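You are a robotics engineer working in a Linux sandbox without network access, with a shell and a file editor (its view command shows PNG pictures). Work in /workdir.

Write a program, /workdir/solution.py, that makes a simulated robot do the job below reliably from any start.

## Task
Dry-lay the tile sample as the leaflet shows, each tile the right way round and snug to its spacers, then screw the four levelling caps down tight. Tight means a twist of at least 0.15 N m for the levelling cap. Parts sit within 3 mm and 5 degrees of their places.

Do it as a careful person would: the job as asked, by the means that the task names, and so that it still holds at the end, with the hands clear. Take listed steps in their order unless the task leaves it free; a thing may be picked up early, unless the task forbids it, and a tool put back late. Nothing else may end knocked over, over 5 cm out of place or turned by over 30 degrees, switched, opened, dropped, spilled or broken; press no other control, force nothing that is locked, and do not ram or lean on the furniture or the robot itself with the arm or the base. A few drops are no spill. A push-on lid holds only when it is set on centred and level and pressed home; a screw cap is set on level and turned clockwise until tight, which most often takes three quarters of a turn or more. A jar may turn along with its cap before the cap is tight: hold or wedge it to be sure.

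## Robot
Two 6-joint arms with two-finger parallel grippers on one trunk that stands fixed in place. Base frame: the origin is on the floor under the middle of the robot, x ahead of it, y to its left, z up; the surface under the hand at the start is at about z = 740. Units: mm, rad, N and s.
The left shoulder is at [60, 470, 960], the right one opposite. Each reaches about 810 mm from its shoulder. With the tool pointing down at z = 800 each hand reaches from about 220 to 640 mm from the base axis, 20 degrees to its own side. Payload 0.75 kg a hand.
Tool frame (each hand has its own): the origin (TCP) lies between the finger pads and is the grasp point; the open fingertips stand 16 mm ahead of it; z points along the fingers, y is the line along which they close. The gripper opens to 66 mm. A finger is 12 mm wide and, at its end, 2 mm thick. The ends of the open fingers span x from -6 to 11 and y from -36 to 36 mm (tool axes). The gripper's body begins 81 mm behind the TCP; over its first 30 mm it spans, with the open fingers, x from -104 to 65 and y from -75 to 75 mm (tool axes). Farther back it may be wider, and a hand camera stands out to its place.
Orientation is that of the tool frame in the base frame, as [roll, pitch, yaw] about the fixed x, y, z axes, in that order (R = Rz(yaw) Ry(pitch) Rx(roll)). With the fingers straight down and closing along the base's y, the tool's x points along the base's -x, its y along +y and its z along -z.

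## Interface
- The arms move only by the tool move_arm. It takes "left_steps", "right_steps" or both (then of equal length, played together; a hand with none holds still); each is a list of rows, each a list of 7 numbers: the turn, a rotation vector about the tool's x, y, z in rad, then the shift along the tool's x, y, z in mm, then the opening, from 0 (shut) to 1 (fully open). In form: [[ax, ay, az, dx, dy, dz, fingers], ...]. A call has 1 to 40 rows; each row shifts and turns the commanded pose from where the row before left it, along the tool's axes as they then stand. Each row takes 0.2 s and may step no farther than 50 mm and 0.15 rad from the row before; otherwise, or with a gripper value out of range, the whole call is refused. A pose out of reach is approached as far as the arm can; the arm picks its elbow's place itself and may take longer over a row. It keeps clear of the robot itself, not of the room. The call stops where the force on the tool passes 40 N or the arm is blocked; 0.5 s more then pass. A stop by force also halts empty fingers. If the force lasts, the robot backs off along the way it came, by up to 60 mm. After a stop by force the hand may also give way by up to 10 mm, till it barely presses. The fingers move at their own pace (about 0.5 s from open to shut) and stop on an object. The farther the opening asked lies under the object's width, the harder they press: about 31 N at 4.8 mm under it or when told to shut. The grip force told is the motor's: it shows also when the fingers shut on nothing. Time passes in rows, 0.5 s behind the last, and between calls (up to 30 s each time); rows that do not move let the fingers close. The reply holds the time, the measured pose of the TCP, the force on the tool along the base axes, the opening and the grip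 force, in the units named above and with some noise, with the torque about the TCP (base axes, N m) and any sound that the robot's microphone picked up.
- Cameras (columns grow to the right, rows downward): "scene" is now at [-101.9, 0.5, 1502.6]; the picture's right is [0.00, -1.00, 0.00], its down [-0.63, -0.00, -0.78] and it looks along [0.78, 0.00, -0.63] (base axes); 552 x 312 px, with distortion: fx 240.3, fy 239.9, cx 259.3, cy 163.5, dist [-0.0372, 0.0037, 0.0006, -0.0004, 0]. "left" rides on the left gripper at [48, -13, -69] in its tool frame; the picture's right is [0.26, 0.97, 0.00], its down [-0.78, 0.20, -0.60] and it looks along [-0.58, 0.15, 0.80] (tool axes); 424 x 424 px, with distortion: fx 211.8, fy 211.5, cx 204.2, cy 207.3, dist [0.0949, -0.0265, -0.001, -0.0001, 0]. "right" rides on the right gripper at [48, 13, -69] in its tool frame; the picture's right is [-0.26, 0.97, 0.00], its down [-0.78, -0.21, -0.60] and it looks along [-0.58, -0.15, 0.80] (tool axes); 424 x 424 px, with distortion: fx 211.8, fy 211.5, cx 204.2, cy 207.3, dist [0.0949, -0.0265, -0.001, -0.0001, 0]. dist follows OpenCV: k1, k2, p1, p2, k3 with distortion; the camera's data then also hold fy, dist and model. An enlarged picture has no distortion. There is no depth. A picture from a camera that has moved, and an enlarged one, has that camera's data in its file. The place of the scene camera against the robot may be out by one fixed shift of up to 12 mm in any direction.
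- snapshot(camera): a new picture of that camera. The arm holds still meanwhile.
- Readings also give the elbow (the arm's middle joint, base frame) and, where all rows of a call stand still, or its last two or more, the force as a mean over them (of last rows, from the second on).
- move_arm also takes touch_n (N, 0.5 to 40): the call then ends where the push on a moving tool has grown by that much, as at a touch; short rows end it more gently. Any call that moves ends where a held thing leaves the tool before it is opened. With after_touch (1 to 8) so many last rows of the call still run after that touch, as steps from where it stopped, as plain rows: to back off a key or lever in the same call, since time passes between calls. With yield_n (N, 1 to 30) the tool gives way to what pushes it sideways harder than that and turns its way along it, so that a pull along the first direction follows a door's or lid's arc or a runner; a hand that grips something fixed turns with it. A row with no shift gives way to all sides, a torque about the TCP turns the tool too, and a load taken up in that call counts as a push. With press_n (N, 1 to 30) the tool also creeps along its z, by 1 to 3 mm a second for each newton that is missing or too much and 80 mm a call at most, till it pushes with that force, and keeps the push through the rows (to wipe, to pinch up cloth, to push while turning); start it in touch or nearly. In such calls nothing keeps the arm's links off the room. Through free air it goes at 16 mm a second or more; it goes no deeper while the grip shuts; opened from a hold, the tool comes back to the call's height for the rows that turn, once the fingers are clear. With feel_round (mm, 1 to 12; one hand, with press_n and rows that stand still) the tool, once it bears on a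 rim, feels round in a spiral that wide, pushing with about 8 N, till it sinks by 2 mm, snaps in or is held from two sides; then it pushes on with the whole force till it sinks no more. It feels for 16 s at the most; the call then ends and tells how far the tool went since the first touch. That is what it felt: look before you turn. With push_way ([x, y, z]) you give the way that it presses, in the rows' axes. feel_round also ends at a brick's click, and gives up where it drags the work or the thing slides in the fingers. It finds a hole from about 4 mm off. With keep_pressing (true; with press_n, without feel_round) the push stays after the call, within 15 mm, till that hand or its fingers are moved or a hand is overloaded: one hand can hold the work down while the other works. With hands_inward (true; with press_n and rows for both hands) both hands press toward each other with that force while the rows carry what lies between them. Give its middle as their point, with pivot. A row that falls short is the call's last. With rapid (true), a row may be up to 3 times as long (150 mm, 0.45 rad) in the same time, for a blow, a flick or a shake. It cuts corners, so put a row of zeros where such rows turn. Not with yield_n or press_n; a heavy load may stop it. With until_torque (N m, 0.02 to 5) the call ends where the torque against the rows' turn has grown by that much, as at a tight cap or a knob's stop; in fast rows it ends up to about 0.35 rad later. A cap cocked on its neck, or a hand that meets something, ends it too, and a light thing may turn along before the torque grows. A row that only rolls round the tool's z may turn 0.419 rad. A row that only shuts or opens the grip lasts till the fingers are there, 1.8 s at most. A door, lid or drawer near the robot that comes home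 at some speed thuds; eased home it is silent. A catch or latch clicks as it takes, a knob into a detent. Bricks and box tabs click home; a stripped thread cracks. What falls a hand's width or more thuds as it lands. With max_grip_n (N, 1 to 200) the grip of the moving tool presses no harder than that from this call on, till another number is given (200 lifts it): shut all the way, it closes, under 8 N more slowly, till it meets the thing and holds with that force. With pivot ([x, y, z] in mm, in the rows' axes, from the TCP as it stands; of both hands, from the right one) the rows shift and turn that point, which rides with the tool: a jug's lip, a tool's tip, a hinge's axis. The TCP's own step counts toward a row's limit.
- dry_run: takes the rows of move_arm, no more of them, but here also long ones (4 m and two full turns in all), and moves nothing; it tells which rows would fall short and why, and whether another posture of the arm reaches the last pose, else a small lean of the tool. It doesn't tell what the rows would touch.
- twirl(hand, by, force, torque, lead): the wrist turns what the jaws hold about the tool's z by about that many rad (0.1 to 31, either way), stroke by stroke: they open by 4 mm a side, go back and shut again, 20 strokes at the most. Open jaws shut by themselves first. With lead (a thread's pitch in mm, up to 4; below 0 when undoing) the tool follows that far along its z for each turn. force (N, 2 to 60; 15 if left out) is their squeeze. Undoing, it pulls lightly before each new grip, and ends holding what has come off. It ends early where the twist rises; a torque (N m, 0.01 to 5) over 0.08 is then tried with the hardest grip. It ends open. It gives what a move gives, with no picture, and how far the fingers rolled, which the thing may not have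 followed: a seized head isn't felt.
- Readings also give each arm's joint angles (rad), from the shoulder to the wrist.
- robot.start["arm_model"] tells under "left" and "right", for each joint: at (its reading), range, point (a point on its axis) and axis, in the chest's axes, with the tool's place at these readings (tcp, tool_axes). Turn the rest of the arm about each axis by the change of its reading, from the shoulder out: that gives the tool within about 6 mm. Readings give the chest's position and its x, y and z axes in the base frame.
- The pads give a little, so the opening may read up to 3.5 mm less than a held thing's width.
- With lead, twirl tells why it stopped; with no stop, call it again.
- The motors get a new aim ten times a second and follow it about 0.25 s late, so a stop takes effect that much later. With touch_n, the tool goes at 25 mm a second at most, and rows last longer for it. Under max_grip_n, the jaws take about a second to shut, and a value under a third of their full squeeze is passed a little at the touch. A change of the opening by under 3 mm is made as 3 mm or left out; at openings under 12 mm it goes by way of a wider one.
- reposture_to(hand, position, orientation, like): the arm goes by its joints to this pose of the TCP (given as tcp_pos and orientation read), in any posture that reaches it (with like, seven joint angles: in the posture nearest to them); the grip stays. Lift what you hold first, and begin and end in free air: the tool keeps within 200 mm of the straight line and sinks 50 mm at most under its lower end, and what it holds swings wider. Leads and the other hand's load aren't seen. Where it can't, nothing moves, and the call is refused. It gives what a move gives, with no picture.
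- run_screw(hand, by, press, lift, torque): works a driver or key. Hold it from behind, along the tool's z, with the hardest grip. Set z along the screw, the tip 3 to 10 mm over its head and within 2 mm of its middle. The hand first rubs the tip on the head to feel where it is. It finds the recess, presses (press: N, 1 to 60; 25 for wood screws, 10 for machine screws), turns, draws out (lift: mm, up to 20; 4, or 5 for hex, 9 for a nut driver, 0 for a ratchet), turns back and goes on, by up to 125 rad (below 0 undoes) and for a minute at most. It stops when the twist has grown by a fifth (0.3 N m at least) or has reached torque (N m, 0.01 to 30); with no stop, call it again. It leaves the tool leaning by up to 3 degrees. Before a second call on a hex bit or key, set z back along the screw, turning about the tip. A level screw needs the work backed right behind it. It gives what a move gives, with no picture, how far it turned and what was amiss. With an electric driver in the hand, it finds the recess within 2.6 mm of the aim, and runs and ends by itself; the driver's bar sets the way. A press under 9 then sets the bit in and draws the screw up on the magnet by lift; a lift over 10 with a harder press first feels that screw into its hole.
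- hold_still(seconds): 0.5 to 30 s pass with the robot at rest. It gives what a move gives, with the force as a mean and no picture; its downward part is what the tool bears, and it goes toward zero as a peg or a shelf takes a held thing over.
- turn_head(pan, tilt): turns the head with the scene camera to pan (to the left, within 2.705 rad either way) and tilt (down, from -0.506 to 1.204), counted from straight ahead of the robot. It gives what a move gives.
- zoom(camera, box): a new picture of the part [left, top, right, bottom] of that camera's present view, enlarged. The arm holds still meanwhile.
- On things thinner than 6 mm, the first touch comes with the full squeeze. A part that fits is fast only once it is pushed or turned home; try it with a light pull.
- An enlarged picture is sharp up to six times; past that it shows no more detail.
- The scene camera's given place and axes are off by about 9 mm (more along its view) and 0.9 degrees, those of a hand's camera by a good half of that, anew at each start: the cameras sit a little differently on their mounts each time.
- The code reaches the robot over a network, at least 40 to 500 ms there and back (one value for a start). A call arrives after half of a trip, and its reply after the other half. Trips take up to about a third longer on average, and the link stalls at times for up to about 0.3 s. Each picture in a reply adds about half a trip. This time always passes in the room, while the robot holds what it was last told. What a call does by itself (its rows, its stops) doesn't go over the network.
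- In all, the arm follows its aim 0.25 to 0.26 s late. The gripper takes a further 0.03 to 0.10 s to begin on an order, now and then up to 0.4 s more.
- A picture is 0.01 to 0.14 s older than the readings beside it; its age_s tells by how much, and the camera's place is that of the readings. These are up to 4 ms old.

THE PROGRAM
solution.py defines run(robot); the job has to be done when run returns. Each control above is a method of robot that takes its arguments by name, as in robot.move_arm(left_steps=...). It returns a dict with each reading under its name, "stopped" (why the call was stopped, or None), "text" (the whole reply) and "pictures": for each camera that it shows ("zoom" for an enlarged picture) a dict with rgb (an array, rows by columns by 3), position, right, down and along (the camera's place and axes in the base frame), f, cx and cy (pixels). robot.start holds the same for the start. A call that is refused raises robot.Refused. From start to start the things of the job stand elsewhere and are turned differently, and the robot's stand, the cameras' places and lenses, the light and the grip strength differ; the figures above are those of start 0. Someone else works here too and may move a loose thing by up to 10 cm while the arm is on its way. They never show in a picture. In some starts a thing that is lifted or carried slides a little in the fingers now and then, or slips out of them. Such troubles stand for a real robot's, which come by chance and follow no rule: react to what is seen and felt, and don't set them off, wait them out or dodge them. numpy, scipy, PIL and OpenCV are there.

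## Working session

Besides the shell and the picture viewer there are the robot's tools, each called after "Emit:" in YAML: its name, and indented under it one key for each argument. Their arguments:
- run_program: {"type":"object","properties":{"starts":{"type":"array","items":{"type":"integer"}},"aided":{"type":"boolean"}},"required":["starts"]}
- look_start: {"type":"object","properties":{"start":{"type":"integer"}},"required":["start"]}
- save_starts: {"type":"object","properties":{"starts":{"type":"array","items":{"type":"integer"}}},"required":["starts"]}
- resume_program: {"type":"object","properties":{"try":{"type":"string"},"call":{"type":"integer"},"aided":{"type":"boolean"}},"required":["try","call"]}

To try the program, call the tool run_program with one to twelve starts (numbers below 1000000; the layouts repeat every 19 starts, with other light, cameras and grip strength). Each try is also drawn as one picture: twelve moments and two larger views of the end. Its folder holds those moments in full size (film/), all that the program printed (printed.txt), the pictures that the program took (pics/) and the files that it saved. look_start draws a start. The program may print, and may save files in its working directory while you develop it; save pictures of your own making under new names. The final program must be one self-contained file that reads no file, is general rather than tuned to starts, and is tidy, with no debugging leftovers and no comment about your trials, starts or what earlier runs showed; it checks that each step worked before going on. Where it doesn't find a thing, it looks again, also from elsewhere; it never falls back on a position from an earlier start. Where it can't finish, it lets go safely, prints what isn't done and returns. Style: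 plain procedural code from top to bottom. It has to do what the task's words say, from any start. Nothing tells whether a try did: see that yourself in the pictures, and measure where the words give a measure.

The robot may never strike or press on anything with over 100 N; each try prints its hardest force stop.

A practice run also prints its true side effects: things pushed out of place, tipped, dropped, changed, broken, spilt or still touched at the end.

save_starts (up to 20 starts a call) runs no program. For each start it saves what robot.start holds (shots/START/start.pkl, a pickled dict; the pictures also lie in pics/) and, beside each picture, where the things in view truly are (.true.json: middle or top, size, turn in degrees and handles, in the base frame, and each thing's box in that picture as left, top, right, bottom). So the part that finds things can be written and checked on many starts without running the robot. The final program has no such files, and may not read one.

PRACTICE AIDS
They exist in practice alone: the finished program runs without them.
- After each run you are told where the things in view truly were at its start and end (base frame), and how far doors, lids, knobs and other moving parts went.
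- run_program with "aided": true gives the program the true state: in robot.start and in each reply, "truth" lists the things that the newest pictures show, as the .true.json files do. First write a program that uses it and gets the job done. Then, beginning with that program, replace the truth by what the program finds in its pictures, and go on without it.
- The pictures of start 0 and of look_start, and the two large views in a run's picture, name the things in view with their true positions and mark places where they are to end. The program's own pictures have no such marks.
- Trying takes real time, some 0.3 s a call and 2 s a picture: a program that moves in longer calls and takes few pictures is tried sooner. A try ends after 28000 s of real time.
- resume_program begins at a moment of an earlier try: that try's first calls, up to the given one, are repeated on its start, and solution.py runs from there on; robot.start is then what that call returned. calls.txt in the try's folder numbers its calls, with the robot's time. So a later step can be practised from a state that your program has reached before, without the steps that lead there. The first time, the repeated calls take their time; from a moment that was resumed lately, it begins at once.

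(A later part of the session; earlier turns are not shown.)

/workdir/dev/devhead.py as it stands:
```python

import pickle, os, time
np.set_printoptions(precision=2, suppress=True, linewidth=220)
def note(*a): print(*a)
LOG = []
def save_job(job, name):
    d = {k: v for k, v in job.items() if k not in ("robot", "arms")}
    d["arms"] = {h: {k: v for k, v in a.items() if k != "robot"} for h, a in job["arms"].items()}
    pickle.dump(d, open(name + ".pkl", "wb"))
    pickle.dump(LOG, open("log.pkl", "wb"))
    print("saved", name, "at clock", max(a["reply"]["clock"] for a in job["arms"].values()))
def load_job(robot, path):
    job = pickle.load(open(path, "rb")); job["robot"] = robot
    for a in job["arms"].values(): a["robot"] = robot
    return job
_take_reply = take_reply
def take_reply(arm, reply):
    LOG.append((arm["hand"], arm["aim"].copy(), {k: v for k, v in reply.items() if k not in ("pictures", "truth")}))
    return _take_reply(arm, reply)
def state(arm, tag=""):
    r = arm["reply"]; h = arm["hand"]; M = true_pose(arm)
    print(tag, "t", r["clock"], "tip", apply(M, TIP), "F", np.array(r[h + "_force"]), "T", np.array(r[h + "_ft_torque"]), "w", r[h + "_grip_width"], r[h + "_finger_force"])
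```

```bash
cd /workdir && ls . src dev runs && cat build.sh && cat src/a_geom.py src/b_vision.py
```

```text
.:
build.sh
dev
kd.pkl
list.py
m1.png
m2.png
pics
q1.py
runs
shots
solution.py
src
start0
t.png
t1.png
t2.png
t3.png

dev:
common.py
devhead.py
e2.py
e3.py
e4.py
e5.py
ex.py
k1.py
k2.py
kin.py
m1.py
m2.py
m3.py
m4.py
m5.py
m6.py
m7.py
m8.py
m9.py
mont.py
q10.py
q11.py
q12.py
q2.py
q3.py
q4.py
q5.py
q6.py
q7.py
q8.py
q9.py
vis.py

runs:
002_start1
003_start0
004_start0
005_start0
006_start0
006_start3
007_start3
008_start0
009_start0
010_start0
011_start0
012_start0
013_start0
014_start0
015_start0
016_start0
017_start0
018_start0
019_start0

src:
a_geom.py
b_vision.py
c_arm.py
d_look.py
#!/bin/bash
# build.sh main.py : dev build
cd /workdir; cat src/[a-d]_*.py $(ls src/[e-y]_*.py 2>/dev/null) dev/devhead.py $1 > solution.py; python3 -c "import ast;ast.parse(open('solution.py').read())"
"""Dry-lays the tile sample and screws its four levelling caps down.

Lengths are in mm, angles in rad, poses are 4x4 matrices in the base frame.
"""
import itertools

import cv2
import numpy as np
from numpy.linalg import inv, norm
from scipy.ndimage import gaussian_filter1d
from scipy.optimize import least_squares
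from scipy.spatial.transform import Rotation

DEG = np.pi / 180
QUARTER = np.pi / 2
UP = np.array([0.0, 0.0, 1.0])

# The kit.
TABLE_Z = 740.0
BOARD_HALF, BOARD_Z = 130.0, 752.0
TILE_HALF, TILE_THICK, PITCH = 29.0, 16.0, 61.0
FACE_Z = BOARD_Z + TILE_THICK
SPACER_ARM, POST_RADIUS, POST_TOP = 12.5, 4.1, 23.0
CAP_HEIGHT, CAP_RADIUS, FLANGE_RADIUS, FLANGE_HEIGHT, BORE_RADIUS = 28.0, 15.05, 18.0, 5.9, 4.42

# The robot.
SIDE = {"left": -1, "right": 1}
UPPER_ARM, FOREARM, HAND, ELBOW_SET = 305.85, 300.0, 199.8, 0.196
WRIST_REACH = 596.0
FULL_OPEN = 66.0
TIP = np.array([4.4, 0.0, 15.0])
TIP_HALF_WIDTH = 5.0


# ---------------------------------------------------------------- geometry

def rot_x(a):
    c, s = np.cos(a), np.sin(a)
    return np.array([[1, 0, 0], [0, c, -s], [0, s, c]])


def rot_y(a):
    c, s = np.cos(a), np.sin(a)
    return np.array([[c, 0, s], [0, 1, 0], [-s, 0, c]])


def rot_z(a):
    c, s = np.cos(a), np.sin(a)
    return np.array([[c, -s, 0], [s, c, 0], [0, 0, 1]])


def rotvec(R):
    return Rotation.from_matrix(R[:3, :3]).as_rotvec()


def pose(R=np.eye(3), p=(0, 0, 0)):
    M = np.eye(4)
    M[:3, :3], M[:3, 3] = R, p
    return M


def shift(x, y, z):
    return pose(p=(x, y, z))


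def flat(x, y, z, yaw=0.0):
    return pose(rot_z(yaw), (x, y, z))


def nudge(v):
    """The pose of a shift v[:3] and a rotation vector v[3:6]."""
    return pose(cv2.Rodrigues(np.array(v[3:6], float))[0], v[:3])


def difference(A, B):
    """The nudge that takes A to B, in A's axes."""
    D = inv(A) @ B
    return np.r_[D[:3, 3], rotvec(D)]


def apply(M, P):
    return np.asarray(P, float) @ M[:3, :3].T + M[:3, 3]


def wrap(a):
    return (a + np.pi) % (2 * np.pi) - np.pi


def yaw_of(M):
    return np.arctan2(M[1, 0], M[0, 0])


def tilt_of(M):
    return np.arccos(np.clip(M[2, 2], -1, 1))


def leaning(heading, lean):
    """Tool axes with the fingers down, closing level, their tips leaning towards the heading."""
    return rot_z(heading) @ rot_y(-lean) @ np.diag([-1.0, 1.0, -1.0])


def tool_at(point, R, in_tool=TIP):
    """The tool pose with axes R that puts a point of the tool at a point of the room."""
    return pose(R, np.asarray(point, float) - R @ in_tool)


# ---------------------------------------------------------------- arm kinematics

def shoulder(hand):
    return np.array([60.0, -470.0 * SIDE[hand], 960.0])


def bearing(hand, point):
    d = np.asarray(point)[:2] - shoulder(hand)[:2]
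    return np.arctan2(d[1], d[0])


def forward(hand, q):
    s = SIDE[hand]
    upper = rot_z(s * q[0]) @ rot_y(q[1] + ELBOW_SET - QUARTER)
    fore = rot_z(s * q[0]) @ rot_y(q[1] + q[2] - QUARTER)
    tool = fore @ rot_x(s * q[3]) @ rot_y(q[4]) @ rot_x(s * q[5])
    p = shoulder(hand) + UPPER_ARM * upper[:, 0] + FOREARM * fore[:, 0] + HAND * tool[:, 0]
    return pose(tool @ rot_y(QUARTER), p)


def wrist_of(M):
    return M[:3, 3] - HAND * M[:3, 2]


def joints_for(hand, M):
    s = SIDE[hand]
    w = wrist_of(M) - shoulder(hand)
    d = norm(w)
    bend = np.arccos(np.clip((d * d - UPPER_ARM ** 2 - FOREARM ** 2) / (2 * UPPER_ARM * FOREARM), -1, 1))
    rise = np.arcsin(w[2] / d) + np.arctan2(FOREARM * np.sin(bend), UPPER_ARM + FOREARM * np.cos(bend))
    waist, lift, elbow = np.arctan2(w[1], w[0]), QUARTER - ELBOW_SET - rise, bend + ELBOW_SET
    W = (rot_z(waist) @ rot_y(lift + elbow - QUARTER)).T @ M[:3, :3] @ rot_y(-QUARTER)
    return np.array([s * waist, lift, elbow, s * np.arctan2(W[1, 0], -W[2, 0]),
                     np.arccos(np.clip(W[0, 0], -1, 1)), s * np.arctan2(W[0, 1], W[0, 2])])


def jacobian(hand, q, in_tool=TIP):
    """How a point of the tool shifts and the tool turns with each joint, in base axes."""
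    M = forward(hand, q)
    columns = []
    for step in np.eye(6) * 1e-5:
        N = forward(hand, q + step)
        columns.append(np.r_[apply(N, in_tool) - apply(M, in_tool), rotvec(N[:3, :3] @ M[:3, :3].T)])
    return np.array(columns).T / 1e-5


def reachable(hand, M, spare=0.0):
    if not 240 < norm(wrist_of(M) - shoulder(hand)) < WRIST_REACH - spare:
        return False
    q = joints_for(hand, M)
    return q[1] < 66 * DEG and abs(q[3]) < 80 * DEG and 14 * DEG < q[4] < 118 * DEG and abs(q[5]) < 166 * DEG


# ---------------------------------------------------------------- what the parts look like

COLOURS = {"teal": (62, 104, 98), "cream": (212, 188, 156), "yellow": (215, 155, 52), "red": (166, 79, 54),
           "board": (150, 158, 130), "screw": (48, 46, 42), "wood": (140, 108, 78), "side": (70, 76, 58),
           "cap": (195, 48, 42), "cap side": (115, 24, 20), "bore": (50, 12, 10)}
RINGS = ((74.0, "teal", "cream"), (78.25, "cream", "teal"), (83.25, "teal", "cream"))
STARS = ((70.25, 18.08, "cream", "teal"), (60.2, 14.15, "yellow", "cream"))
FANS = ((13.2, "teal", "cream"), (20.28, "cream", "red"), (34.27, "red", "cream"))
DOT_RADIUS, SCREW_AT, SCREW_RADIUS = 13.17, 118.3, 3.8
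HOME = {"centre": (0, 0), "edge": (PITCH, 0), "corner": (PITCH, PITCH)}


def log_colour(rgb):
    return np.log(np.asarray(rgb, np.float32) + 8)


def marks(points, tangents, left, right):
    """Rows of point, tangent and log colour step from left to right; no right means 'less red'."""
    step = log_colour(COLOURS[right]) - log_colour(COLOURS[left]) if right else np.array([-0.6, 0.3, 0.3])
    n = len(points)
    return np.c_[points, tangents, np.tile(step, (n, 1)), np.full(n, right is None)]


def line_marks(a, b, left, right, n):
    a, b = np.array(a, float), np.array(b, float)
    return marks(a + (np.arange(n)[:, None] + 0.5) / n * (b - a), np.tile((b - a) / norm(b - a), (n, 1)), left, right)


def arc_marks(centre, radius, start, end, inside, outside, n):
    a = (start + (end - start) * (np.arange(n) + 0.5) / n) * DEG
    return marks(np.array(centre) + radius * np.c_[np.cos(a), np.sin(a), 0 * a],
                 np.c_[-np.sin(a), np.cos(a), 0 * a], inside, outside)


def moved_marks(M, E):
    return np.c_[apply(M, E[:, :3]), E[:, 3:6] @ M[:3, :3].T, E[:, 6:]]


def star_marks(origin, start, end, n):
    rows = []
    for tip, notch, inside, outside in STARS:
        a, b = (np.array([x - origin, notch * (tip - x) / (tip - notch), 0])
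                for x in (max(start, notch + 1.5), min(end, tip - 5)))
        rows += [line_marks(b, a, inside, outside, n), line_marks(a * (1, -1, 1), b * (1, -1, 1), inside, outside, n)]
    return rows


def board_marks():
    rim, low = BOARD_HALF, -TILE_THICK
    quarter = np.vstack(star_marks(0, 0, 27.5, 6) + [
        arc_marks((0, 0, 0), DOT_RADIUS, 0, 90, "red", "yellow", 8),
        arc_marks((SCREW_AT, SCREW_AT, low + 0.35), SCREW_RADIUS, 0, 360, "screw", "board", 10),
        line_marks((rim, 4 - rim, low), (rim, rim - 4, low), "board", "wood", 22),
        line_marks((rim, 4 - rim, low), (rim, rim - 4, low), "board", "side", 14)])
    return np.vstack([moved_marks(flat(0, 0, 0, k * QUARTER), quarter) for k in range(4)])


# A tile's frame is at the middle of its face; x points out of the pattern, for a corner tile y as well.
MARKS = {
    "centre": board_marks(),
    "edge": np.vstack(star_marks(PITCH, 33.5, 99, 12)
                      + [arc_marks((-PITCH, 0, 0), r, -18.5, 18.5, a, b, 20) for r, a, b in RINGS]),
    "corner": np.vstack([arc_marks((-PITCH, -PITCH, 0), r, 27, 63, a, b, 18) for r, a, b in RINGS]
                        + [arc_marks((TILE_HALF, TILE_HALF, 0), r, 188, 262, a, b, int(0.7 * r)) for r, a, b in FANS]),
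}


def cap_marks(seen_from):
    """Edges of a cap, whose frame is at the middle of its top, as seen from a point given in that frame."""
    low, ledge = -CAP_HEIGHT, FLANGE_HEIGHT - CAP_HEIGHT
    side = np.arccos(min(1.0, CAP_RADIUS / max(norm(seen_from[:2]), 1e-6)))
    near = min(side / DEG, 75.0)
    rows = [arc_marks((0, 0, 0), CAP_RADIUS, -near, near, "cap", "cap side", 20),
            arc_marks((0, 0, 0), CAP_RADIUS, 105, 255, "cap", None, 20),
            arc_marks((0, 0, 0), BORE_RADIUS, 0, 360, "bore", "cap", 16),
            arc_marks((0, 0, low), FLANGE_RADIUS, -near, near, "cap", None, 24),
            arc_marks((0, 0, ledge), FLANGE_RADIUS, -near, near, "cap", "cap side", 20)]
    x, y = CAP_RADIUS * np.cos(side), CAP_RADIUS * np.sin(side)
    rows += [line_marks((x, y, -12), (x, y, -1), "cap", None, 6), line_marks((x, -y, -1), (x, -y, -12), "cap", None, 6)]
    return moved_marks(flat(0, 0, 0, np.arctan2(seen_from[1], seen_from[0])), np.vstack(rows))


def pattern(x, y):
    """The colours of the finished sample at points counted from its middle."""
    rgb = np.empty(x.shape + (3,), np.float32)
    rgb[:] = COLOURS["cream"]
    far, near = np.maximum(abs(x), abs(y)), np.minimum(abs(x), abs(y))
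    for r, inside, _ in RINGS[::-1]:
        rgb[np.hypot(x, y) < r] = COLOURS[inside]
    for r, inside, _ in FANS[::-1]:
        rgb[np.hypot(far - PITCH - TILE_HALF, near - PITCH - TILE_HALF) < r] = COLOURS[inside]
    for tip, notch, inside, _ in STARS:
        rgb[near < notch * (tip - far) / (tip - notch)] = COLOURS[inside]
    rgb[np.hypot(x, y) < DOT_RADIUS] = COLOURS["red"]
    return rgb


# ---------------------------------------------------------------- measuring in pictures

def given_camera(pic):
    u, _, v = np.linalg.svd(np.c_[pic["right"], pic["down"], pic["along"]])
    return pose(u @ v, pic["position"])


def project(pic, P):
    """Pixels of points given in the camera's frame."""
    z = np.maximum(P[..., 2], 1e-3)
    x, y = P[..., 0] / z, P[..., 1] / z
    if pic.get("dist") is not None:
        k1, k2, p1, p2, k3 = pic["dist"]
        r2 = np.minimum(x * x + y * y, 3.0)
        g = 1 + r2 * (k1 + r2 * (k2 + r2 * k3))
        x, y = x * g + 2 * p1 * x * y + p2 * (r2 + 2 * x * x), y * g + p1 * (r2 + 2 * y * y) + 2 * p2 * x * y
    return np.stack([pic["cx"] + pic["f"] * x, pic["cy"] + pic.get("fy", pic["f"]) * y], -1)


def sample(pic, uv, border=cv2.BORDER_REPLICATE):
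    uv = np.clip(uv, -1e4, 1e4).astype(np.float32)
    return cv2.remap(pic["rgb"].astype(np.float32), uv[..., 0], uv[..., 1], cv2.INTER_LINEAR, borderMode=border)


def in_sight(pic, P, uv):
    """Which points, given in the camera's frame and as pixels, are in the picture and not behind a finger."""
    rows, columns = pic["rgb"].shape[:2]
    inside = (uv > 3).all(1) & (uv < (columns - 4, rows - 4)).all(1) & (P[:, 2] > 0.55 * norm(P, axis=1))
    if "hidden" in pic:
        u, v = np.round(uv[inside]).astype(int).T
        inside[inside] = pic["hidden"][v, u] == 0
    return inside


def find_edges(pic, M, E, reach):
    """Seeks each mark of a model at pose M (camera frame) across its edge; gives hit, pixel and normal."""
    P = apply(M, E[:, :3])
    uv = project(pic, P)
    t = project(pic, P + 0.1 * E[:, 3:6] @ M[:3, :3].T) - uv
    t /= norm(t, axis=1, keepdims=True) + 1e-12
    n = np.c_[-t[:, 1], t[:, 0]]
    s = np.arange(-2 * (int(reach) + 4), 2 * (int(reach) + 4) + 1) / 2
    across = uv[:, None] + s[None, :, None] * n[:, None]
    profile = sum(sample(pic, across + k * t[:, None]) for k in (-1, 0, 1)) / 3
    logs = log_colour(profile)
    step = np.zeros_like(logs)
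    step[:, 3:-3] = logs[:, 6:] - logs[:, :-6]
    hue_only = E[:, 9] > 0
    step[hue_only] -= step[hue_only].mean(2, keepdims=True)
    size = norm(E[:, 6:9], axis=1)[:, None]
    along = (step * E[:, None, 6:9]).sum(2) / size
    slope = norm(gaussian_filter1d(profile, 1.5, axis=1, order=1), axis=2)
    ok = np.zeros(slope.shape, bool)
    ok[:, 1:-1] = (slope[:, 1:-1] > slope[:, :-2]) & (slope[:, 1:-1] >= slope[:, 2:])
    ok &= (along > np.where(hue_only, 0.7, 0.82)[:, None] * norm(step, axis=2)) & (abs(s) <= reach)
    ok &= (along > 0.25 * size) & (along < 2.2 * size)
    i = np.arange(len(E))
    j = np.where(ok, np.minimum(along / size, 0.7) - 0.3 * abs(s) / reach, -9).argmax(1).clip(1, len(s) - 2)
    before, peak, after = slope[i, j - 1], slope[i, j], slope[i, j + 1]
    found = uv + (s[j] + 0.25 * (before - after) / np.minimum(before - 2 * peak + after, -1e-6))[:, None] * n
    return ok[i, j] & in_sight(pic, P, found), found, n


def fit_marks(pic, camera, M, E, spread, reaches=(6, 3, 2)):
    """Moves pose M, within its spread, till its marks lie on the picture's edges.

    Gives the pose, which marks were matched, and the pose's covariance.
    """
    spread = np.maximum(np.array(spread, float), 1e-6)
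    seen = inv(camera) @ M
    x = np.zeros(6)

    def misses(x, points, found, n):
        return ((project(pic, apply(seen @ nudge(x * spread), points)) - found) * n).sum(1)

    for reach in reaches:
        hit, found, n = find_edges(pic, seen @ nudge(x * spread), E, reach)
        data = E[hit, :3], found[hit], n[hit]
        for scale in (reach / 2, reach / 3, reach / 5, reach / 5):
            e = misses(x, *data)
            J = np.array([misses(x + d, *data) - e for d in np.eye(6) * 1e-3]).T / 1e-3
            w = 1 / (1 + (e / scale) ** 2) / 0.7 ** 2
            H = J.T @ (J * w[:, None]) + np.eye(6)
            x = x - np.linalg.solve(H, J.T @ (w * e) + x)
    hit[hit] = abs(misses(x, *data)) < 0.8
    return M @ nudge(x * spread), hit, inv(H) * np.outer(spread, spread)


def plan_view(pic, camera, middle, half, scale):
    """The picture as seen from above on the level of 'middle'; rows run along y, columns along x."""
    xs, ys = (middle[k] + scale * np.arange(-int(half[k] / scale), int(half[k] / scale) + 1) for k in (0, 1))
    X, Y = np.meshgrid(xs, ys)
    P = apply(inv(camera), np.dstack([X, Y, np.full(X.shape, middle[2])]))
    return xs, ys, sample(pic, project(pic, P), cv2.BORDER_CONSTANT)


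def colour_features(rgb):
    logs = log_colour(rgb)
    return np.dstack([logs[..., 0] - logs[..., 1], logs[..., 1] - logs[..., 2], 0.6 * logs[..., 1]])


def peaks(score, count, gap):
    score = score.copy()
    for _ in range(count):
        i, j = np.unravel_index(score.argmax(), score.shape)
        yield i, j, score[i, j]
        score[max(0, i - gap):i + gap + 1, max(0, j - gap):j + gap + 1] = -9


def tile_candidates(pic, camera, kind, middle, half, yaws, count, scale=1.5):
    """Likely poses of a tile, by matching its pattern in a plan view."""
    xs, ys, rgb = plan_view(pic, camera, middle, np.add(half, TILE_HALF), scale)
    features = colour_features(rgb)
    lit = rgb.max(2) > 38
    if not lit.any():
        return []
    features[~lit] = features[lit].mean(0)
    features = cv2.GaussianBlur(features, (0, 0), 1.2 / scale)
    k = int(24 / scale)
    X, Y = np.meshgrid(*[scale * np.arange(-k, k + 1)] * 2)
    scores = []
    for yaw in yaws:
        c, s = np.cos(yaw), np.sin(yaw)
        x, y = (np.clip(v, -TILE_HALF, TILE_HALF) for v in (c * X + s * Y, c * Y - s * X))
        template = cv2.GaussianBlur(colour_features(pattern(x + HOME[kind][0], y + HOME[kind][1])), (0, 0), 1.5 / scale)
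        scores.append(cv2.matchTemplate(features, template, cv2.TM_CCOEFF_NORMED))
    scores = np.array(scores)
    return [flat(xs[j + k], ys[i + k], middle[2], yaws[scores[:, i, j].argmax()])
            for i, j, value in peaks(scores.max(0), count, k) if value > 0.3]


def cap_candidates(pic, camera, middle, half, count):
    """Likely poses of upright caps, by matching their outline with what is deep red in a plan view."""
    xs, ys, rgb = plan_view(pic, camera, middle, np.add(half, 70), 1.0)
    red = (colour_features(rgb)[..., 0] > 0.95).astype(np.float32)
    poses = []
    _, labels, stats, centres = cv2.connectedComponentsWithStats(red.astype(np.uint8))
    for label in 1 + np.argsort(-stats[1:, 4])[:count]:
        if stats[label, 4] < 250:
            break
        ray = np.r_[centres[label] + (xs[0], ys[0]), middle[2]] - camera[:3, 3]
        foot = np.clip(ray[:2] * CAP_HEIGHT / (ray[2] - CAP_HEIGHT), -42, 42)
        X, Y = np.meshgrid(*[np.arange(-60.0, 61)] * 2)
        outline = np.hypot(X - foot[0], Y - foot[1]) < FLANGE_RADIUS - 1
        for t in np.linspace(0, 1, 8):
            outline |= np.hypot(X - t * foot[0], Y - t * foot[1]) < CAP_RADIUS
        score = cv2.filter2D((labels == label).astype(np.float32), -1, outline / np.float32(outline.sum()),
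                             borderType=cv2.BORDER_CONSTANT)
        n = max(1, int(round(stats[label, 4] / outline.sum())))
        poses += [flat(xs[j], ys[i], middle[2]) for i, j, _ in peaks(score, n, 28)]
    return poses


def marks_of(kind, M, camera):
    return cap_marks(apply(inv(M), camera[:3, 3])) if kind == "cap" else MARKS[kind]


def fit_part(pic, camera, kind, M, spread, reach_mm=6.0):
    """Fits a tile, a cap or the board; gives the pose, the share of its visible marks matched and the covariance."""
    pixels_per_mm = pic["f"] / max(apply(inv(camera), M[:3, 3])[2], 30.0)
    reach = float(np.clip(reach_mm * pixels_per_mm, 3, 24))
    reaches = [r for r in (reach, reach / 2, reach / 4) if r > 2.5] + [2.5, 2]
    E = marks_of(kind, M, camera)
    M, hit, covariance = fit_marks(pic, camera, M, E, spread, reaches)
    P = apply(inv(camera) @ M, E[:, :3])
    if "dump" in globals(): dump(pic, camera, M, kind, E, hit)  #DEV
    return M, hit.sum() / max(in_sight(pic, P, project(pic, P)).sum(), 0.5 * len(E)), covariance
```

```bash
cd /workdir && cat src/c_arm.py src/d_look.py
```

```text
# ---------------------------------------------------------------- moving an arm

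# An arm's error model: joint offsets, camera shift and turn, shift of the base, bending of three joints.
MODEL_SPREAD = np.r_[np.array([1.5, 1, 1, 3, 3, 3]) * DEG, [4] * 3, [0.45 * DEG] * 3, 20, 20, 4, [0.15 * DEG] * 3]
STIFFNESS = np.array([69, 216, 150, 30, 37, 10]) * 1000.0


class Trouble(Exception):
    """A step did not work out."""


def reading_of(reply, hand):
    return pose(Rotation.from_euler("xyz", reply[hand + "_orientation"]).as_matrix(), reply[hand + "_tcp_pos"])


def new_arm(robot, hand):
    read = reading_of(robot.start, hand)
    mount = inv(read) @ given_camera(robot.start["pictures"][hand])
    return {"robot": robot, "hand": hand, "read": read, "aim": read, "mounts": [mount], "mount": mount.copy(),
            "plain view": robot.start["pictures"][hand],
            "width": robot.start[hand + "_grip_width"], "opening": FULL_OPEN, "reply": robot.start,
            "model": np.zeros(len(MODEL_SPREAD)), "views": [], "way": np.zeros(6), "sag": np.zeros(6), "held": None}


def joint_errors(model, q):
    fore = np.sin(q[1] + q[2])
    tool = np.sin(q[1] + q[2] + q[4])
    return model[:6] + np.array([0, model[15] * 3 * (np.sin(q[1] + ELBOW_SET) - 0.8), model[16] * (2 * fore + tool - 2.3),
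                                 0, model[17] * 2 * (tool - 0.3), 0])


def true_pose(arm, read=None, model=None):
    """Where the tool truly is at a reading."""
    model = arm["model"] if model is None else model
    q = joints_for(arm["hand"], arm["read"] if read is None else read)
    return shift(*model[12:15]) @ forward(arm["hand"], q + joint_errors(model, q))


def joints_to_read(arm, M):
    """What the joints read when the tool truly is at M."""
    q = joints_for(arm["hand"], shift(*-arm["model"][12:15]) @ M)
    return q - joint_errors(arm["model"], q)


def can_reach(arm, M, spare=0.0):
    return reachable(arm["hand"], shift(*-arm["model"][12:15]) @ M, spare)


def lead(arm, q, way):
    """How far the command has to lie beyond the joints to make them move the given ways against friction."""
    out = norm(forward(arm["hand"], q)[:2, 3] - shoulder(arm["hand"])[:2])
    friction = np.array([0.25, 0.1 + 0.0012 * out, 0.42, 0.15, 0.1, 0.2]) * DEG
    return arm["sag"] + np.array([0, -0.0024 * (out - 370) * DEG, 0, 0, 0, 0]) + way * friction


def take_reply(arm, reply):
    hand = arm["hand"]
    arm.update(reply=reply, read=reading_of(reply, hand), width=reply[hand + "_grip_width"])
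    if reply["stopped"]:
        arm.update(aim=arm["read"], way=np.zeros(6))
    return reply["stopped"]


def send(arm, aims, still=0, **options):
    """Commands a series of poses, as the motors read them; gives the reason if the arm was stopped."""
    rows, last = [], arm["aim"]
    for aim in aims:
        step = difference(last, aim)
        n = int(np.ceil(max(norm(step[:3]) / 48, norm(step[3:]) / 0.145, 1e-3)))
        for k in range(n):
            turned = nudge(step * k / n)[:3, :3]
            rows.append([*(step[3:] / n), *(turned.T @ step[:3] / n), arm["opening"] / FULL_OPEN])
        last = aim
    rows += [[0, 0, 0, 0, 0, 0, arm["opening"] / FULL_OPEN]] * still
    arm["aim"] = last
    for k in range(0, len(rows), 40):
        steps = {arm["hand"] + "_steps": [[float(v) for v in row] for row in rows[k:k + 40]]}
        stopped = take_reply(arm, arm["robot"].move_arm(**steps, **options))
        if stopped:
            note("stopped", arm["hand"], stopped)  #DEV
            return stopped
    return None


def follow(arm, poses, still=0, wrench=None, **options):
    """Takes the tool through true poses, one a row, while its tip exerts a wrench (N, N mm; base axes)."""
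    start = turning = joints_for(arm["hand"], arm["read"])
    aims = []
    for M in poses:
        q = joints_to_read(arm, M)
        moving = abs(q - turning) > 0.05 * DEG
        arm["way"] = np.where(moving, np.sign(q - turning), arm["way"])
        turning = np.where(moving, q, turning)
        command = q + lead(arm, q, arm["way"])
        if wrench is not None:
            command += jacobian(arm["hand"], q).T @ wrench / STIFFNESS
        aims.append(forward(arm["hand"], command))
    stopped = send(arm, aims, still, **options)
    if not stopped and wrench is None and still:
        lag = q - joints_for(arm["hand"], arm["read"])
        arm["sag"] += np.where((abs(q - start) > DEG) & (abs(lag) < 1.5 * DEG), 0.4 * lag, 0)
    return stopped


def eased(n):
    t = np.arange(1, n + 1) / n
    return 0.3 * t + 0.7 * t * t * (3 - 2 * t)


def straight(A, B, step=18.0, turn=0.08):
    """Poses that take the fingertips in a line from A to B."""
    a, b = apply(A, TIP), apply(B, TIP)
    spin = difference(A, B)[3:]
    n = int(np.ceil(max(norm(b - a) / step, norm(spin) / turn, 1e-3)))
    return [tool_at(a + t * (b - a), (A @ nudge(np.r_[0, 0, 0, t * spin]))[:3, :3]) for t in eased(n)]


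def miss_of(arm, goal, point=TIP):
    """Shift of a tool point and turn, in base axes, that would bring the tool to the goal."""
    M = true_pose(arm)
    return np.r_[apply(goal, point) - apply(M, point), rotvec(goal[:3, :3] @ M[:3, :3].T)]


def settle(arm, goal, level=1.0, height=1.5, angle=0.8 * DEG, point=TIP, tries=8):
    """Trims the pose till it is within the tolerances, with as few of the stiff big joints as will do."""
    hand = arm["hand"]
    weights = 1 / np.array([level, level, height, angle, angle, angle])
    for attempt in range(tries + 1):
        miss = miss_of(arm, goal, point) * weights
        if max(norm(miss[:2]), abs(miss[2]), norm(miss[3:])) < 1:
            note("  settled", attempt, miss[:3] / weights[:3], miss[3:] / weights[3:] / DEG)  #DEV
            return True
        if attempt == tries:
            break
        q = joints_for(hand, arm["read"])
        J = jacobian(hand, q, point) * weights[:, None]
        options = []
        for used in itertools.product((False, True), repeat=3):
            used = np.r_[used, [True] * 3]
            dq = np.zeros(6)
            dq[used] = np.linalg.solve(J[:, used].T @ J[:, used] + np.eye(used.sum()) * 300, J[:, used].T @ miss)
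            scatter = np.where(dq * arm["way"] < 0, 0.14, 0.07) * DEG * used * norm(J, axis=0)
            options.append((norm(J @ dq - miss) ** 2 + norm(scatter[:3]) ** 2 * 0.6, dq))
        dq = min(options, key=lambda option: option[0])[1]
        moving = abs(dq) > 0.03 * DEG
        way = np.where(moving, np.sign(dq), arm["way"])
        command = joints_for(hand, arm["aim"]) + dq * moving + 0.8 * (lead(arm, q, way) - lead(arm, q, arm["way"]))
        if attempt:
            command += np.where(stuck & (way == arm["way"]) & moving, way * 0.08 * DEG, 0)
        arm["way"] = way
        if send(arm, [forward(hand, command)], still=2):
            return False
        stuck = moving & ((joints_for(hand, arm["read"]) - q) * way < 0.35 * abs(dq))
    note("  not settled", miss[:3] / weights[:3], miss[3:] / weights[3:] / DEG)  #DEV
    return False


def go_to(arm, goal, step=18.0, still=2):
    """A straight move through free air."""
    if follow(arm, straight(true_pose(arm), goal, step), still):
        raise Trouble("the %s arm was stopped: %s" % (arm["hand"], arm["reply"]["stopped"]))
    note("  go", arm["hand"], apply(goal, TIP), "miss", miss_of(arm, goal)[:3])  #DEV


def set_fingers(arm, opening, still=3):
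    arm["opening"] = float(np.clip(opening, 0, FULL_OPEN))
    send(arm, [], still)
    return arm["width"]


def swing(hand, A, B):
    """Poses from A to B that stay within reach and within the wrist's range, and keep a held thing level."""
    ends = []
    for M in (A, B):
        heading = np.arctan2(-M[0, 1], M[1, 1])
        lean = np.arctan2(M[:3, 2] @ rot_z(heading)[:, 0], -M[2, 2])
        w = wrist_of(M) - shoulder(hand)
        waist = np.arctan2(w[1], w[0])
        ends.append(np.r_[waist, np.hypot(w[0], w[1]), M[2, 3], wrap(heading - waist), lean,
                          rotvec(leaning(heading, lean).T @ M[:3, :3])])
    change = ends[1] - ends[0]
    turn = max(abs(change[0] + change[3]) + abs(change[4]), 1.3 * abs(change[3]))
    poses = []
    for t in eased(int(np.ceil(max(norm(B[:3, 3] - A[:3, 3]) / 24, turn / 0.1, 2)))):
        waist, out, z, heading, lean, *rest = ends[0] + t * change
        R = leaning(waist + heading, lean) @ nudge(np.r_[0, 0, 0, rest])[:3, :3]
        height = z - HAND * R[2, 2] - shoulder(hand)[2]
        out = min(out, np.sqrt((WRIST_REACH + 4) ** 2 - height ** 2))
        poses.append(pose(R, shoulder(hand) + rot_z(waist) @ (out, 0, height) + HAND * R[:, 2]))
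    return poses


# ---------------------------------------------------------------- keeping clear

def finger_outline(width, side, depth=66.0):
    """Points on the surface of one wedge-shaped finger, in the tool's frame."""
    back = np.arange(0, depth, 4.0)
    half, thick = TIP_HALF_WIDTH + 0.36 * back, 2 + 0.36 * back
    return np.vstack([np.c_[TIP[0] + u * half, side * (width / 2 + v * thick), TIP[2] - back]
                      for u, v in ((-1, 0), (-1, 1), (1, 0), (1, 1), (1, 0.5), (0, 0), (0, 1))])


def hand_balls(hand, width):
    """The hand as balls (x, y, z, radius) in the tool's frame: fingers, camera, rail and bracket."""
    fingers = np.vstack([finger_outline(width, side) for side in (-1, 1)])
    balls = [(54, 14 * SIDE[hand], -77, 17), (40, 8 * SIDE[hand], -85, 8), (-80, 0, -130, 36)]
    balls += [(x, y, -92, 14) for x in (-12, 24) for y in range(-66, 67, 22)]
    balls += [(x, side * (width / 2 + y), -58, 12) for x in (-10, 22) for y in (8, 18) for side in (-1, 1)]
    return np.vstack([np.c_[fingers, np.zeros(len(fingers))], balls])


def part_balls(kind):
    """The lower outline of a part as balls in its own frame."""
    if kind == "cap":
        a = np.arange(12) * np.pi / 6
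        return np.c_[FLANGE_RADIUS * np.cos(a), FLANGE_RADIUS * np.sin(a), 0 * a - CAP_HEIGHT, 0 * a]
    steps = np.linspace(-TILE_HALF, TILE_HALF, 9)
    return np.array([(x, y, -TILE_THICK, 0) for x in steps for y in steps])


def moved_balls(M, balls):
    return np.c_[apply(M, balls[:, :3]), balls[:, 3]]


def prism(M, half_x, half_y, rounding=0.0):
    return M[0, 3], M[1, 3], M[2, 3], yaw_of(M), half_x, half_y, rounding


def spacers(job):
    prisms = []
    for k in range(4):
        M = job["board"] @ flat(0, 0, 0, k * QUARTER) @ shift(PITCH / 2, PITCH / 2, 0)
        low = M @ shift(0, 0, -5)
        prisms += [prism(M @ shift(0, 0, POST_TOP), 0, 0, POST_RADIUS), prism(low, SPACER_ARM, 1.5), prism(low, 1.5, SPACER_ARM)]
    return prisms


def part_prisms(part):
    M = part["pose"]
    if part["kind"] == "cap":
        return [prism(M, 0, 0, CAP_RADIUS), prism(M @ shift(0, 0, FLANGE_HEIGHT - CAP_HEIGHT), 0, 0, FLANGE_RADIUS)]
    return [prism(M, TILE_HALF, TILE_HALF)]


def obstacles(job, without=None, ground=True):
    """Everything on the table as upright prisms: top centre, yaw, half sizes and rounding."""
    prisms = spacers(job) + [prism(job["board"], TILE_HALF, TILE_HALF)]
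    if ground:
        prisms += [prism(job["board"] @ shift(0, 0, -TILE_THICK), BOARD_HALF, BOARD_HALF), prism(shift(0, 0, TABLE_Z), 5e3, 5e3)]
    for part in job["parts"]:
        if part is not without:
            prisms += part_prisms(part)
    return np.array(prisms)


def distances(balls, prisms):
    """Level distance and height of each ball's centre from each prism."""
    dx, dy = balls[:, None, 0] - prisms[:, 0], balls[:, None, 1] - prisms[:, 1]
    c, s = np.cos(prisms[:, 3]), np.sin(prisms[:, 3])
    x, y = abs(c * dx + s * dy) - prisms[:, 4], abs(c * dy - s * dx) - prisms[:, 5]
    level = np.hypot(np.maximum(x, 0), np.maximum(y, 0)) + np.minimum(np.maximum(x, y), 0) - prisms[:, 6]
    return level, balls[:, None, 2] - prisms[:, 2]


def clearance(balls, prisms):
    level, above = distances(balls, prisms)
    gap = np.hypot(np.maximum(level, 0), np.maximum(above, 0)) + np.minimum(np.maximum(level, above), 0)
    return (gap - balls[:, None, 3]).min()


def rise_needed(balls, prisms, beside, over):
    level, above = distances(balls, prisms)
    return np.where(level - balls[:, None, 3] < beside, over + balls[:, None, 3] - above, -1e3).max()


def travel(job, arm, goal, still=2):
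    """Takes the hand, with what it holds, up, across and down to the goal, clear of all that stands about."""
    start = true_pose(arm)
    balls = hand_balls(arm["hand"], arm["width"])
    held = arm["held"]
    if held:
        balls = np.vstack([balls, moved_balls(held["in_tool"], part_balls(held["kind"]))])
    prisms = obstacles(job, held)
    across = [start] + swing(arm["hand"], start, goal)
    lifts = np.array([max(0.0, rise_needed(moved_balls(M, balls), prisms, 22, 14 if held else 24)) for M in across])
    heights = np.array([M[2, 3] for M in across]) + lifts
    heights = np.minimum(np.maximum.accumulate(heights), np.maximum.accumulate(heights[::-1])[::-1])
    heights = np.max([np.r_[heights[1:], heights[-1]], heights, np.r_[heights[0], heights[:-1]]], axis=0)
    across = [shift(0, 0, z - M[2, 3]) @ M for M, z in zip(across, heights)]
    path = straight(start, across[0], 14) + across[1:] + straight(across[-1], goal, 14)
    if follow(arm, path, still):
        raise Trouble("the %s arm was stopped: %s" % (arm["hand"], arm["reply"]["stopped"]))
    note("  travel", arm["hand"], apply(goal, TIP), "miss", miss_of(arm, goal)[:3], "rows", len(path))  #DEV


def park(job, arm):
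    """Takes the hand out of the head camera's view of the table and out of the other hand's way."""
    goal = pose(leaning(0.0, 0.0), (310, -470 * SIDE[arm["hand"]], 960))
    if norm(true_pose(arm)[:3, 3] - goal[:3, 3]) > 60:
        travel(job, arm, goal, still=0)


# ---------------------------------------------------------------- looking

def box_around(pic, camera, middle, half, aspect):
    """The pixel box of a camera's plain picture that holds a ball about a point."""
    P = apply(inv(camera), middle)
    rows, columns = pic["rgb"].shape[:2]
    high = min(half * pic["f"] / max(P[2], 30.0), rows / 2)
    wide = min(high * aspect, columns / 2)
    u, v = np.clip(project(pic, P), (wide, high), (columns - wide, rows - high))
    return [int(u - wide), int(v - high), int(u + wide), int(v + high)]


def hand_picture(arm, middle=None, half=60.0):
    """A picture of a hand's camera, enlarged about a point if one is given, and the camera's true pose."""
    robot, hand = arm["robot"], arm["hand"]
    in_tool = nudge(arm["model"][6:12]) @ arm["mount"]
    if middle is None:
        pic = robot.snapshot(camera=hand)["pictures"][hand]
    else:
        box = box_around(arm["plain view"], true_pose(arm) @ in_tool, middle, half, 1.0)
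        pic = robot.zoom(camera=hand, box=box)["pictures"]["zoom"]
    pic = dict(pic, read=given_camera(pic) @ inv(arm["mount"]), in_tool=in_tool)
    pic["hidden"] = np.zeros(pic["rgb"].shape[:2], np.uint8)
    for side in (-1, 1):
        P = apply(inv(in_tool), finger_outline(arm["width"], side))
        hull = cv2.convexHull(project(pic, P[P[:, 2] > 8]).clip(-3000, 3000).astype(np.int32))
        cv2.fillConvexPoly(pic["hidden"], hull, 1)
    return pic, true_pose(arm, pic["read"]) @ in_tool


def head_picture(job, middle, half):
    """An enlarged picture of the head camera about a point, and the camera's true pose."""
    robot = job["robot"]
    box = box_around(job["head view"], job["head fix"] @ given_camera(job["head view"]), middle, half, 1.75)
    pic = robot.zoom(camera="scene", box=box)["pictures"]["zoom"]
    return pic, job["head fix"] @ given_camera(pic)


def find_board(job):
    """Finds the board with the head camera, and corrects that camera's pose by it."""
    robot = job["robot"]
    for pan, tilt in ((0.0, 0.82), (0.15, 0.7), (-0.15, 0.95)):
        robot.turn_head(pan=pan, tilt=tilt)
        robot.hold_still(seconds=0.5)
        job["head view"] = robot.snapshot(camera="scene")["pictures"]["scene"]
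        job["head fix"] = np.eye(4)
        pic, camera = head_picture(job, (500, 0, FACE_Z), 230)
        for guess in tile_candidates(pic, camera, "centre", (500, 0, FACE_Z), (200, 300), np.arange(-40, 45, 8) * DEG, 3):
            pic, camera = head_picture(job, guess[:3, 3], 135)
            guess = fit_part(pic, camera, "centre", guess, (10, 10, 5, 0.01, 0.01, 0.1))[0]
            seen, share, _ = fit_part(pic, camera, "centre", guess, (20, 20, 15, 0.03, 0.03, 0.1))
            note("board", seen[:3, 3], yaw_of(seen) / DEG, share)  #DEV
            if share > 0.45:
                ray = seen[:3, 3] - camera[:3, 3]
                job["board"] = flat(*(seen[:2, 3] + 0.6 * ray[:2] / ray[2] * (FACE_Z - seen[2, 3])), FACE_Z, yaw_of(seen))
                job["head fix"] = job["board"] @ inv(seen)
                return
    raise Trouble("the board was not found")


def refit_model(arm):
    """Fits the arm's error model to all its views of the board."""
    def misses(x):
        model = x * MODEL_SPREAD
        in_tool = nudge(model[6:12]) @ arm["mount"]
        return np.concatenate([x] + [
            weight @ difference(board, true_pose(arm, given @ inv(arm["mount"]), model) @ in_tool @ seen)
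            for given, seen, board, weight in arm["views"]])

    result = least_squares(misses, arm["model"] / MODEL_SPREAD, loss="soft_l1", f_scale=2.0, max_nfev=15)
    arm["model"] = result.x * MODEL_SPREAD
    return np.sqrt(np.mean(result.fun[len(MODEL_SPREAD):] ** 2))


def view_board(job, arm, doubt):
    """Measures the board from where the hand is and adds that view to the arm's; doubt is in mm."""
    pic, camera = hand_picture(arm)
    board = job["board"]
    turn = doubt / 250
    guesses = [board]
    if doubt > 4:
        yaws = yaw_of(board) + np.arange(-12, 13, 4) * DEG
        guesses = tile_candidates(pic, camera, "centre", board[:3, 3], (2 * doubt + 10,) * 2, yaws, 2)
    for guess in guesses:
        spread = (doubt, doubt, doubt, turn, turn, turn)
        if doubt > 4:
            middle = MARKS["centre"][norm(MARKS["centre"][:, :2], axis=1) < PITCH]
            guess = fit_marks(pic, camera, guess, middle, spread, (7, 4, 2.5))[0]
        seen, share, covariance = fit_part(pic, camera, "centre", guess, np.multiply(spread, 3), 8 if doubt > 4 else 4)
        note("  view", round(share, 2), difference(board, seen) * [1, 1, 1, 57, 57, 57], np.sqrt(np.diag(covariance)) * [1, 1, 1, 57, 57, 57])  #DEV
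        if share > 0.4:
            covariance = covariance + np.diag(np.r_[[0.2] * 3, [0.07 * DEG] * 3] ** 2)
            arm["mounts"].append(inv(arm["read"]) @ given_camera(pic))
            arm["mount"][:3, 3] = np.median([M[:3, 3] for M in arm["mounts"]], axis=0)
            arm["views"].append((given_camera(pic), inv(camera) @ seen, board, np.linalg.cholesky(inv(covariance)).T))
            return True
    return False


def calibrate(job, arm):
    """Looks at the board from several postures to learn where the hand and its camera truly are."""
    hand, middle = arm["hand"], job["board"][:3, 3]
    toward = bearing(hand, middle)
    fit = np.inf
    postures = ((0, 15, 170), (-45, 10, 150), (45, 10, 150), (0, 35, 130), (-35, 32, 140), (35, 32, 140),
                (0, -5, 190), (-70, 0, 170), (70, 0, 170), (-20, 22, 200), (20, 22, 120), (0, 25, 160))
    for heading, lean, height in postures:
        R = leaning(toward + heading * DEG * SIDE[hand], lean * DEG)
        camera_at = arm["mount"][:3, 3]
        for back in range(60, 260, 10):
            eye = middle + (0, 0, height) - rot_z(toward + 0.6 * heading * DEG * SIDE[hand])[:, 0] * back
            goal = tool_at(eye, R, camera_at)
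            if can_reach(arm, goal, 12):
                break
        else:
            continue
        goal[2, 3] = max(goal[2, 3], FACE_Z + 75)
        travel(job, arm, goal, still=4)
        if view_board(job, arm, (20, 12, 8, 5)[len(arm["views"])] if len(arm["views"]) < 4 else 4):
            fit = refit_model(arm)
        if len(arm["views"]) >= 8 and fit < 1.5:
            break
    note("model", hand, round(fit, 2), arm["model"][:6] / DEG, arm["model"][6:9], arm["model"][9:12] / DEG, arm["model"][12:15], arm["model"][15:] / DEG)  #DEV
    if len(arm["views"]) < 5 or fit > 3:
        raise Trouble("the %s hand's camera could not make out the board" % hand)


def top_of(kind, ground):
    return ground + (CAP_HEIGHT if kind == "cap" else TILE_THICK)


def parts_in(job, pic, camera, middle, half):
    """The loose tiles and caps that a picture shows standing on the table about a point."""
    found = []
    for kind in ("edge", "corner", "cap"):
        level = np.r_[middle[:2], top_of(kind, TABLE_Z)]
        if kind == "cap":
            guesses = cap_candidates(pic, camera, level, half, 10)
        else:
            guesses = tile_candidates(pic, camera, kind, level, half, np.arange(0, 360, 10) * DEG, 9, 2.0)
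        for guess in guesses:
            M, share, _ = fit_part(pic, camera, kind, guess, (6, 6, 0, 0, 0, 0 if kind == "cap" else 0.15))
            if share > 0.3: note("  cand", kind, M[:3, 3], round(yaw_of(M) / DEG, 1), round(share, 2))  #DEV
            if share > (0.45 if kind == "cap" else 0.62) and abs(apply(inv(job["board"]), M[:3, 3])[:2]).max() > BOARD_HALF:
                found.append({"kind": kind, "pose": M, "share": share, "place": None})
    return found


def survey(job):
    """Finds all loose parts anew with the head camera."""
    found = []
    for side in (-1, 1):
        middle = job["board"][:3, 3] + (20, side * 280, -10)
        found += parts_in(job, *head_picture(job, middle, 185), middle, (290, 300))
    job["parts"] = [part for part in job["parts"] if part["place"] is not None]
    for part in sorted(found, key=lambda part: -part["share"]):
        if all(norm(part["pose"][:2, 3] - other["pose"][:2, 3]) > 30 for other in job["parts"]):
            job["parts"].append(part)
```

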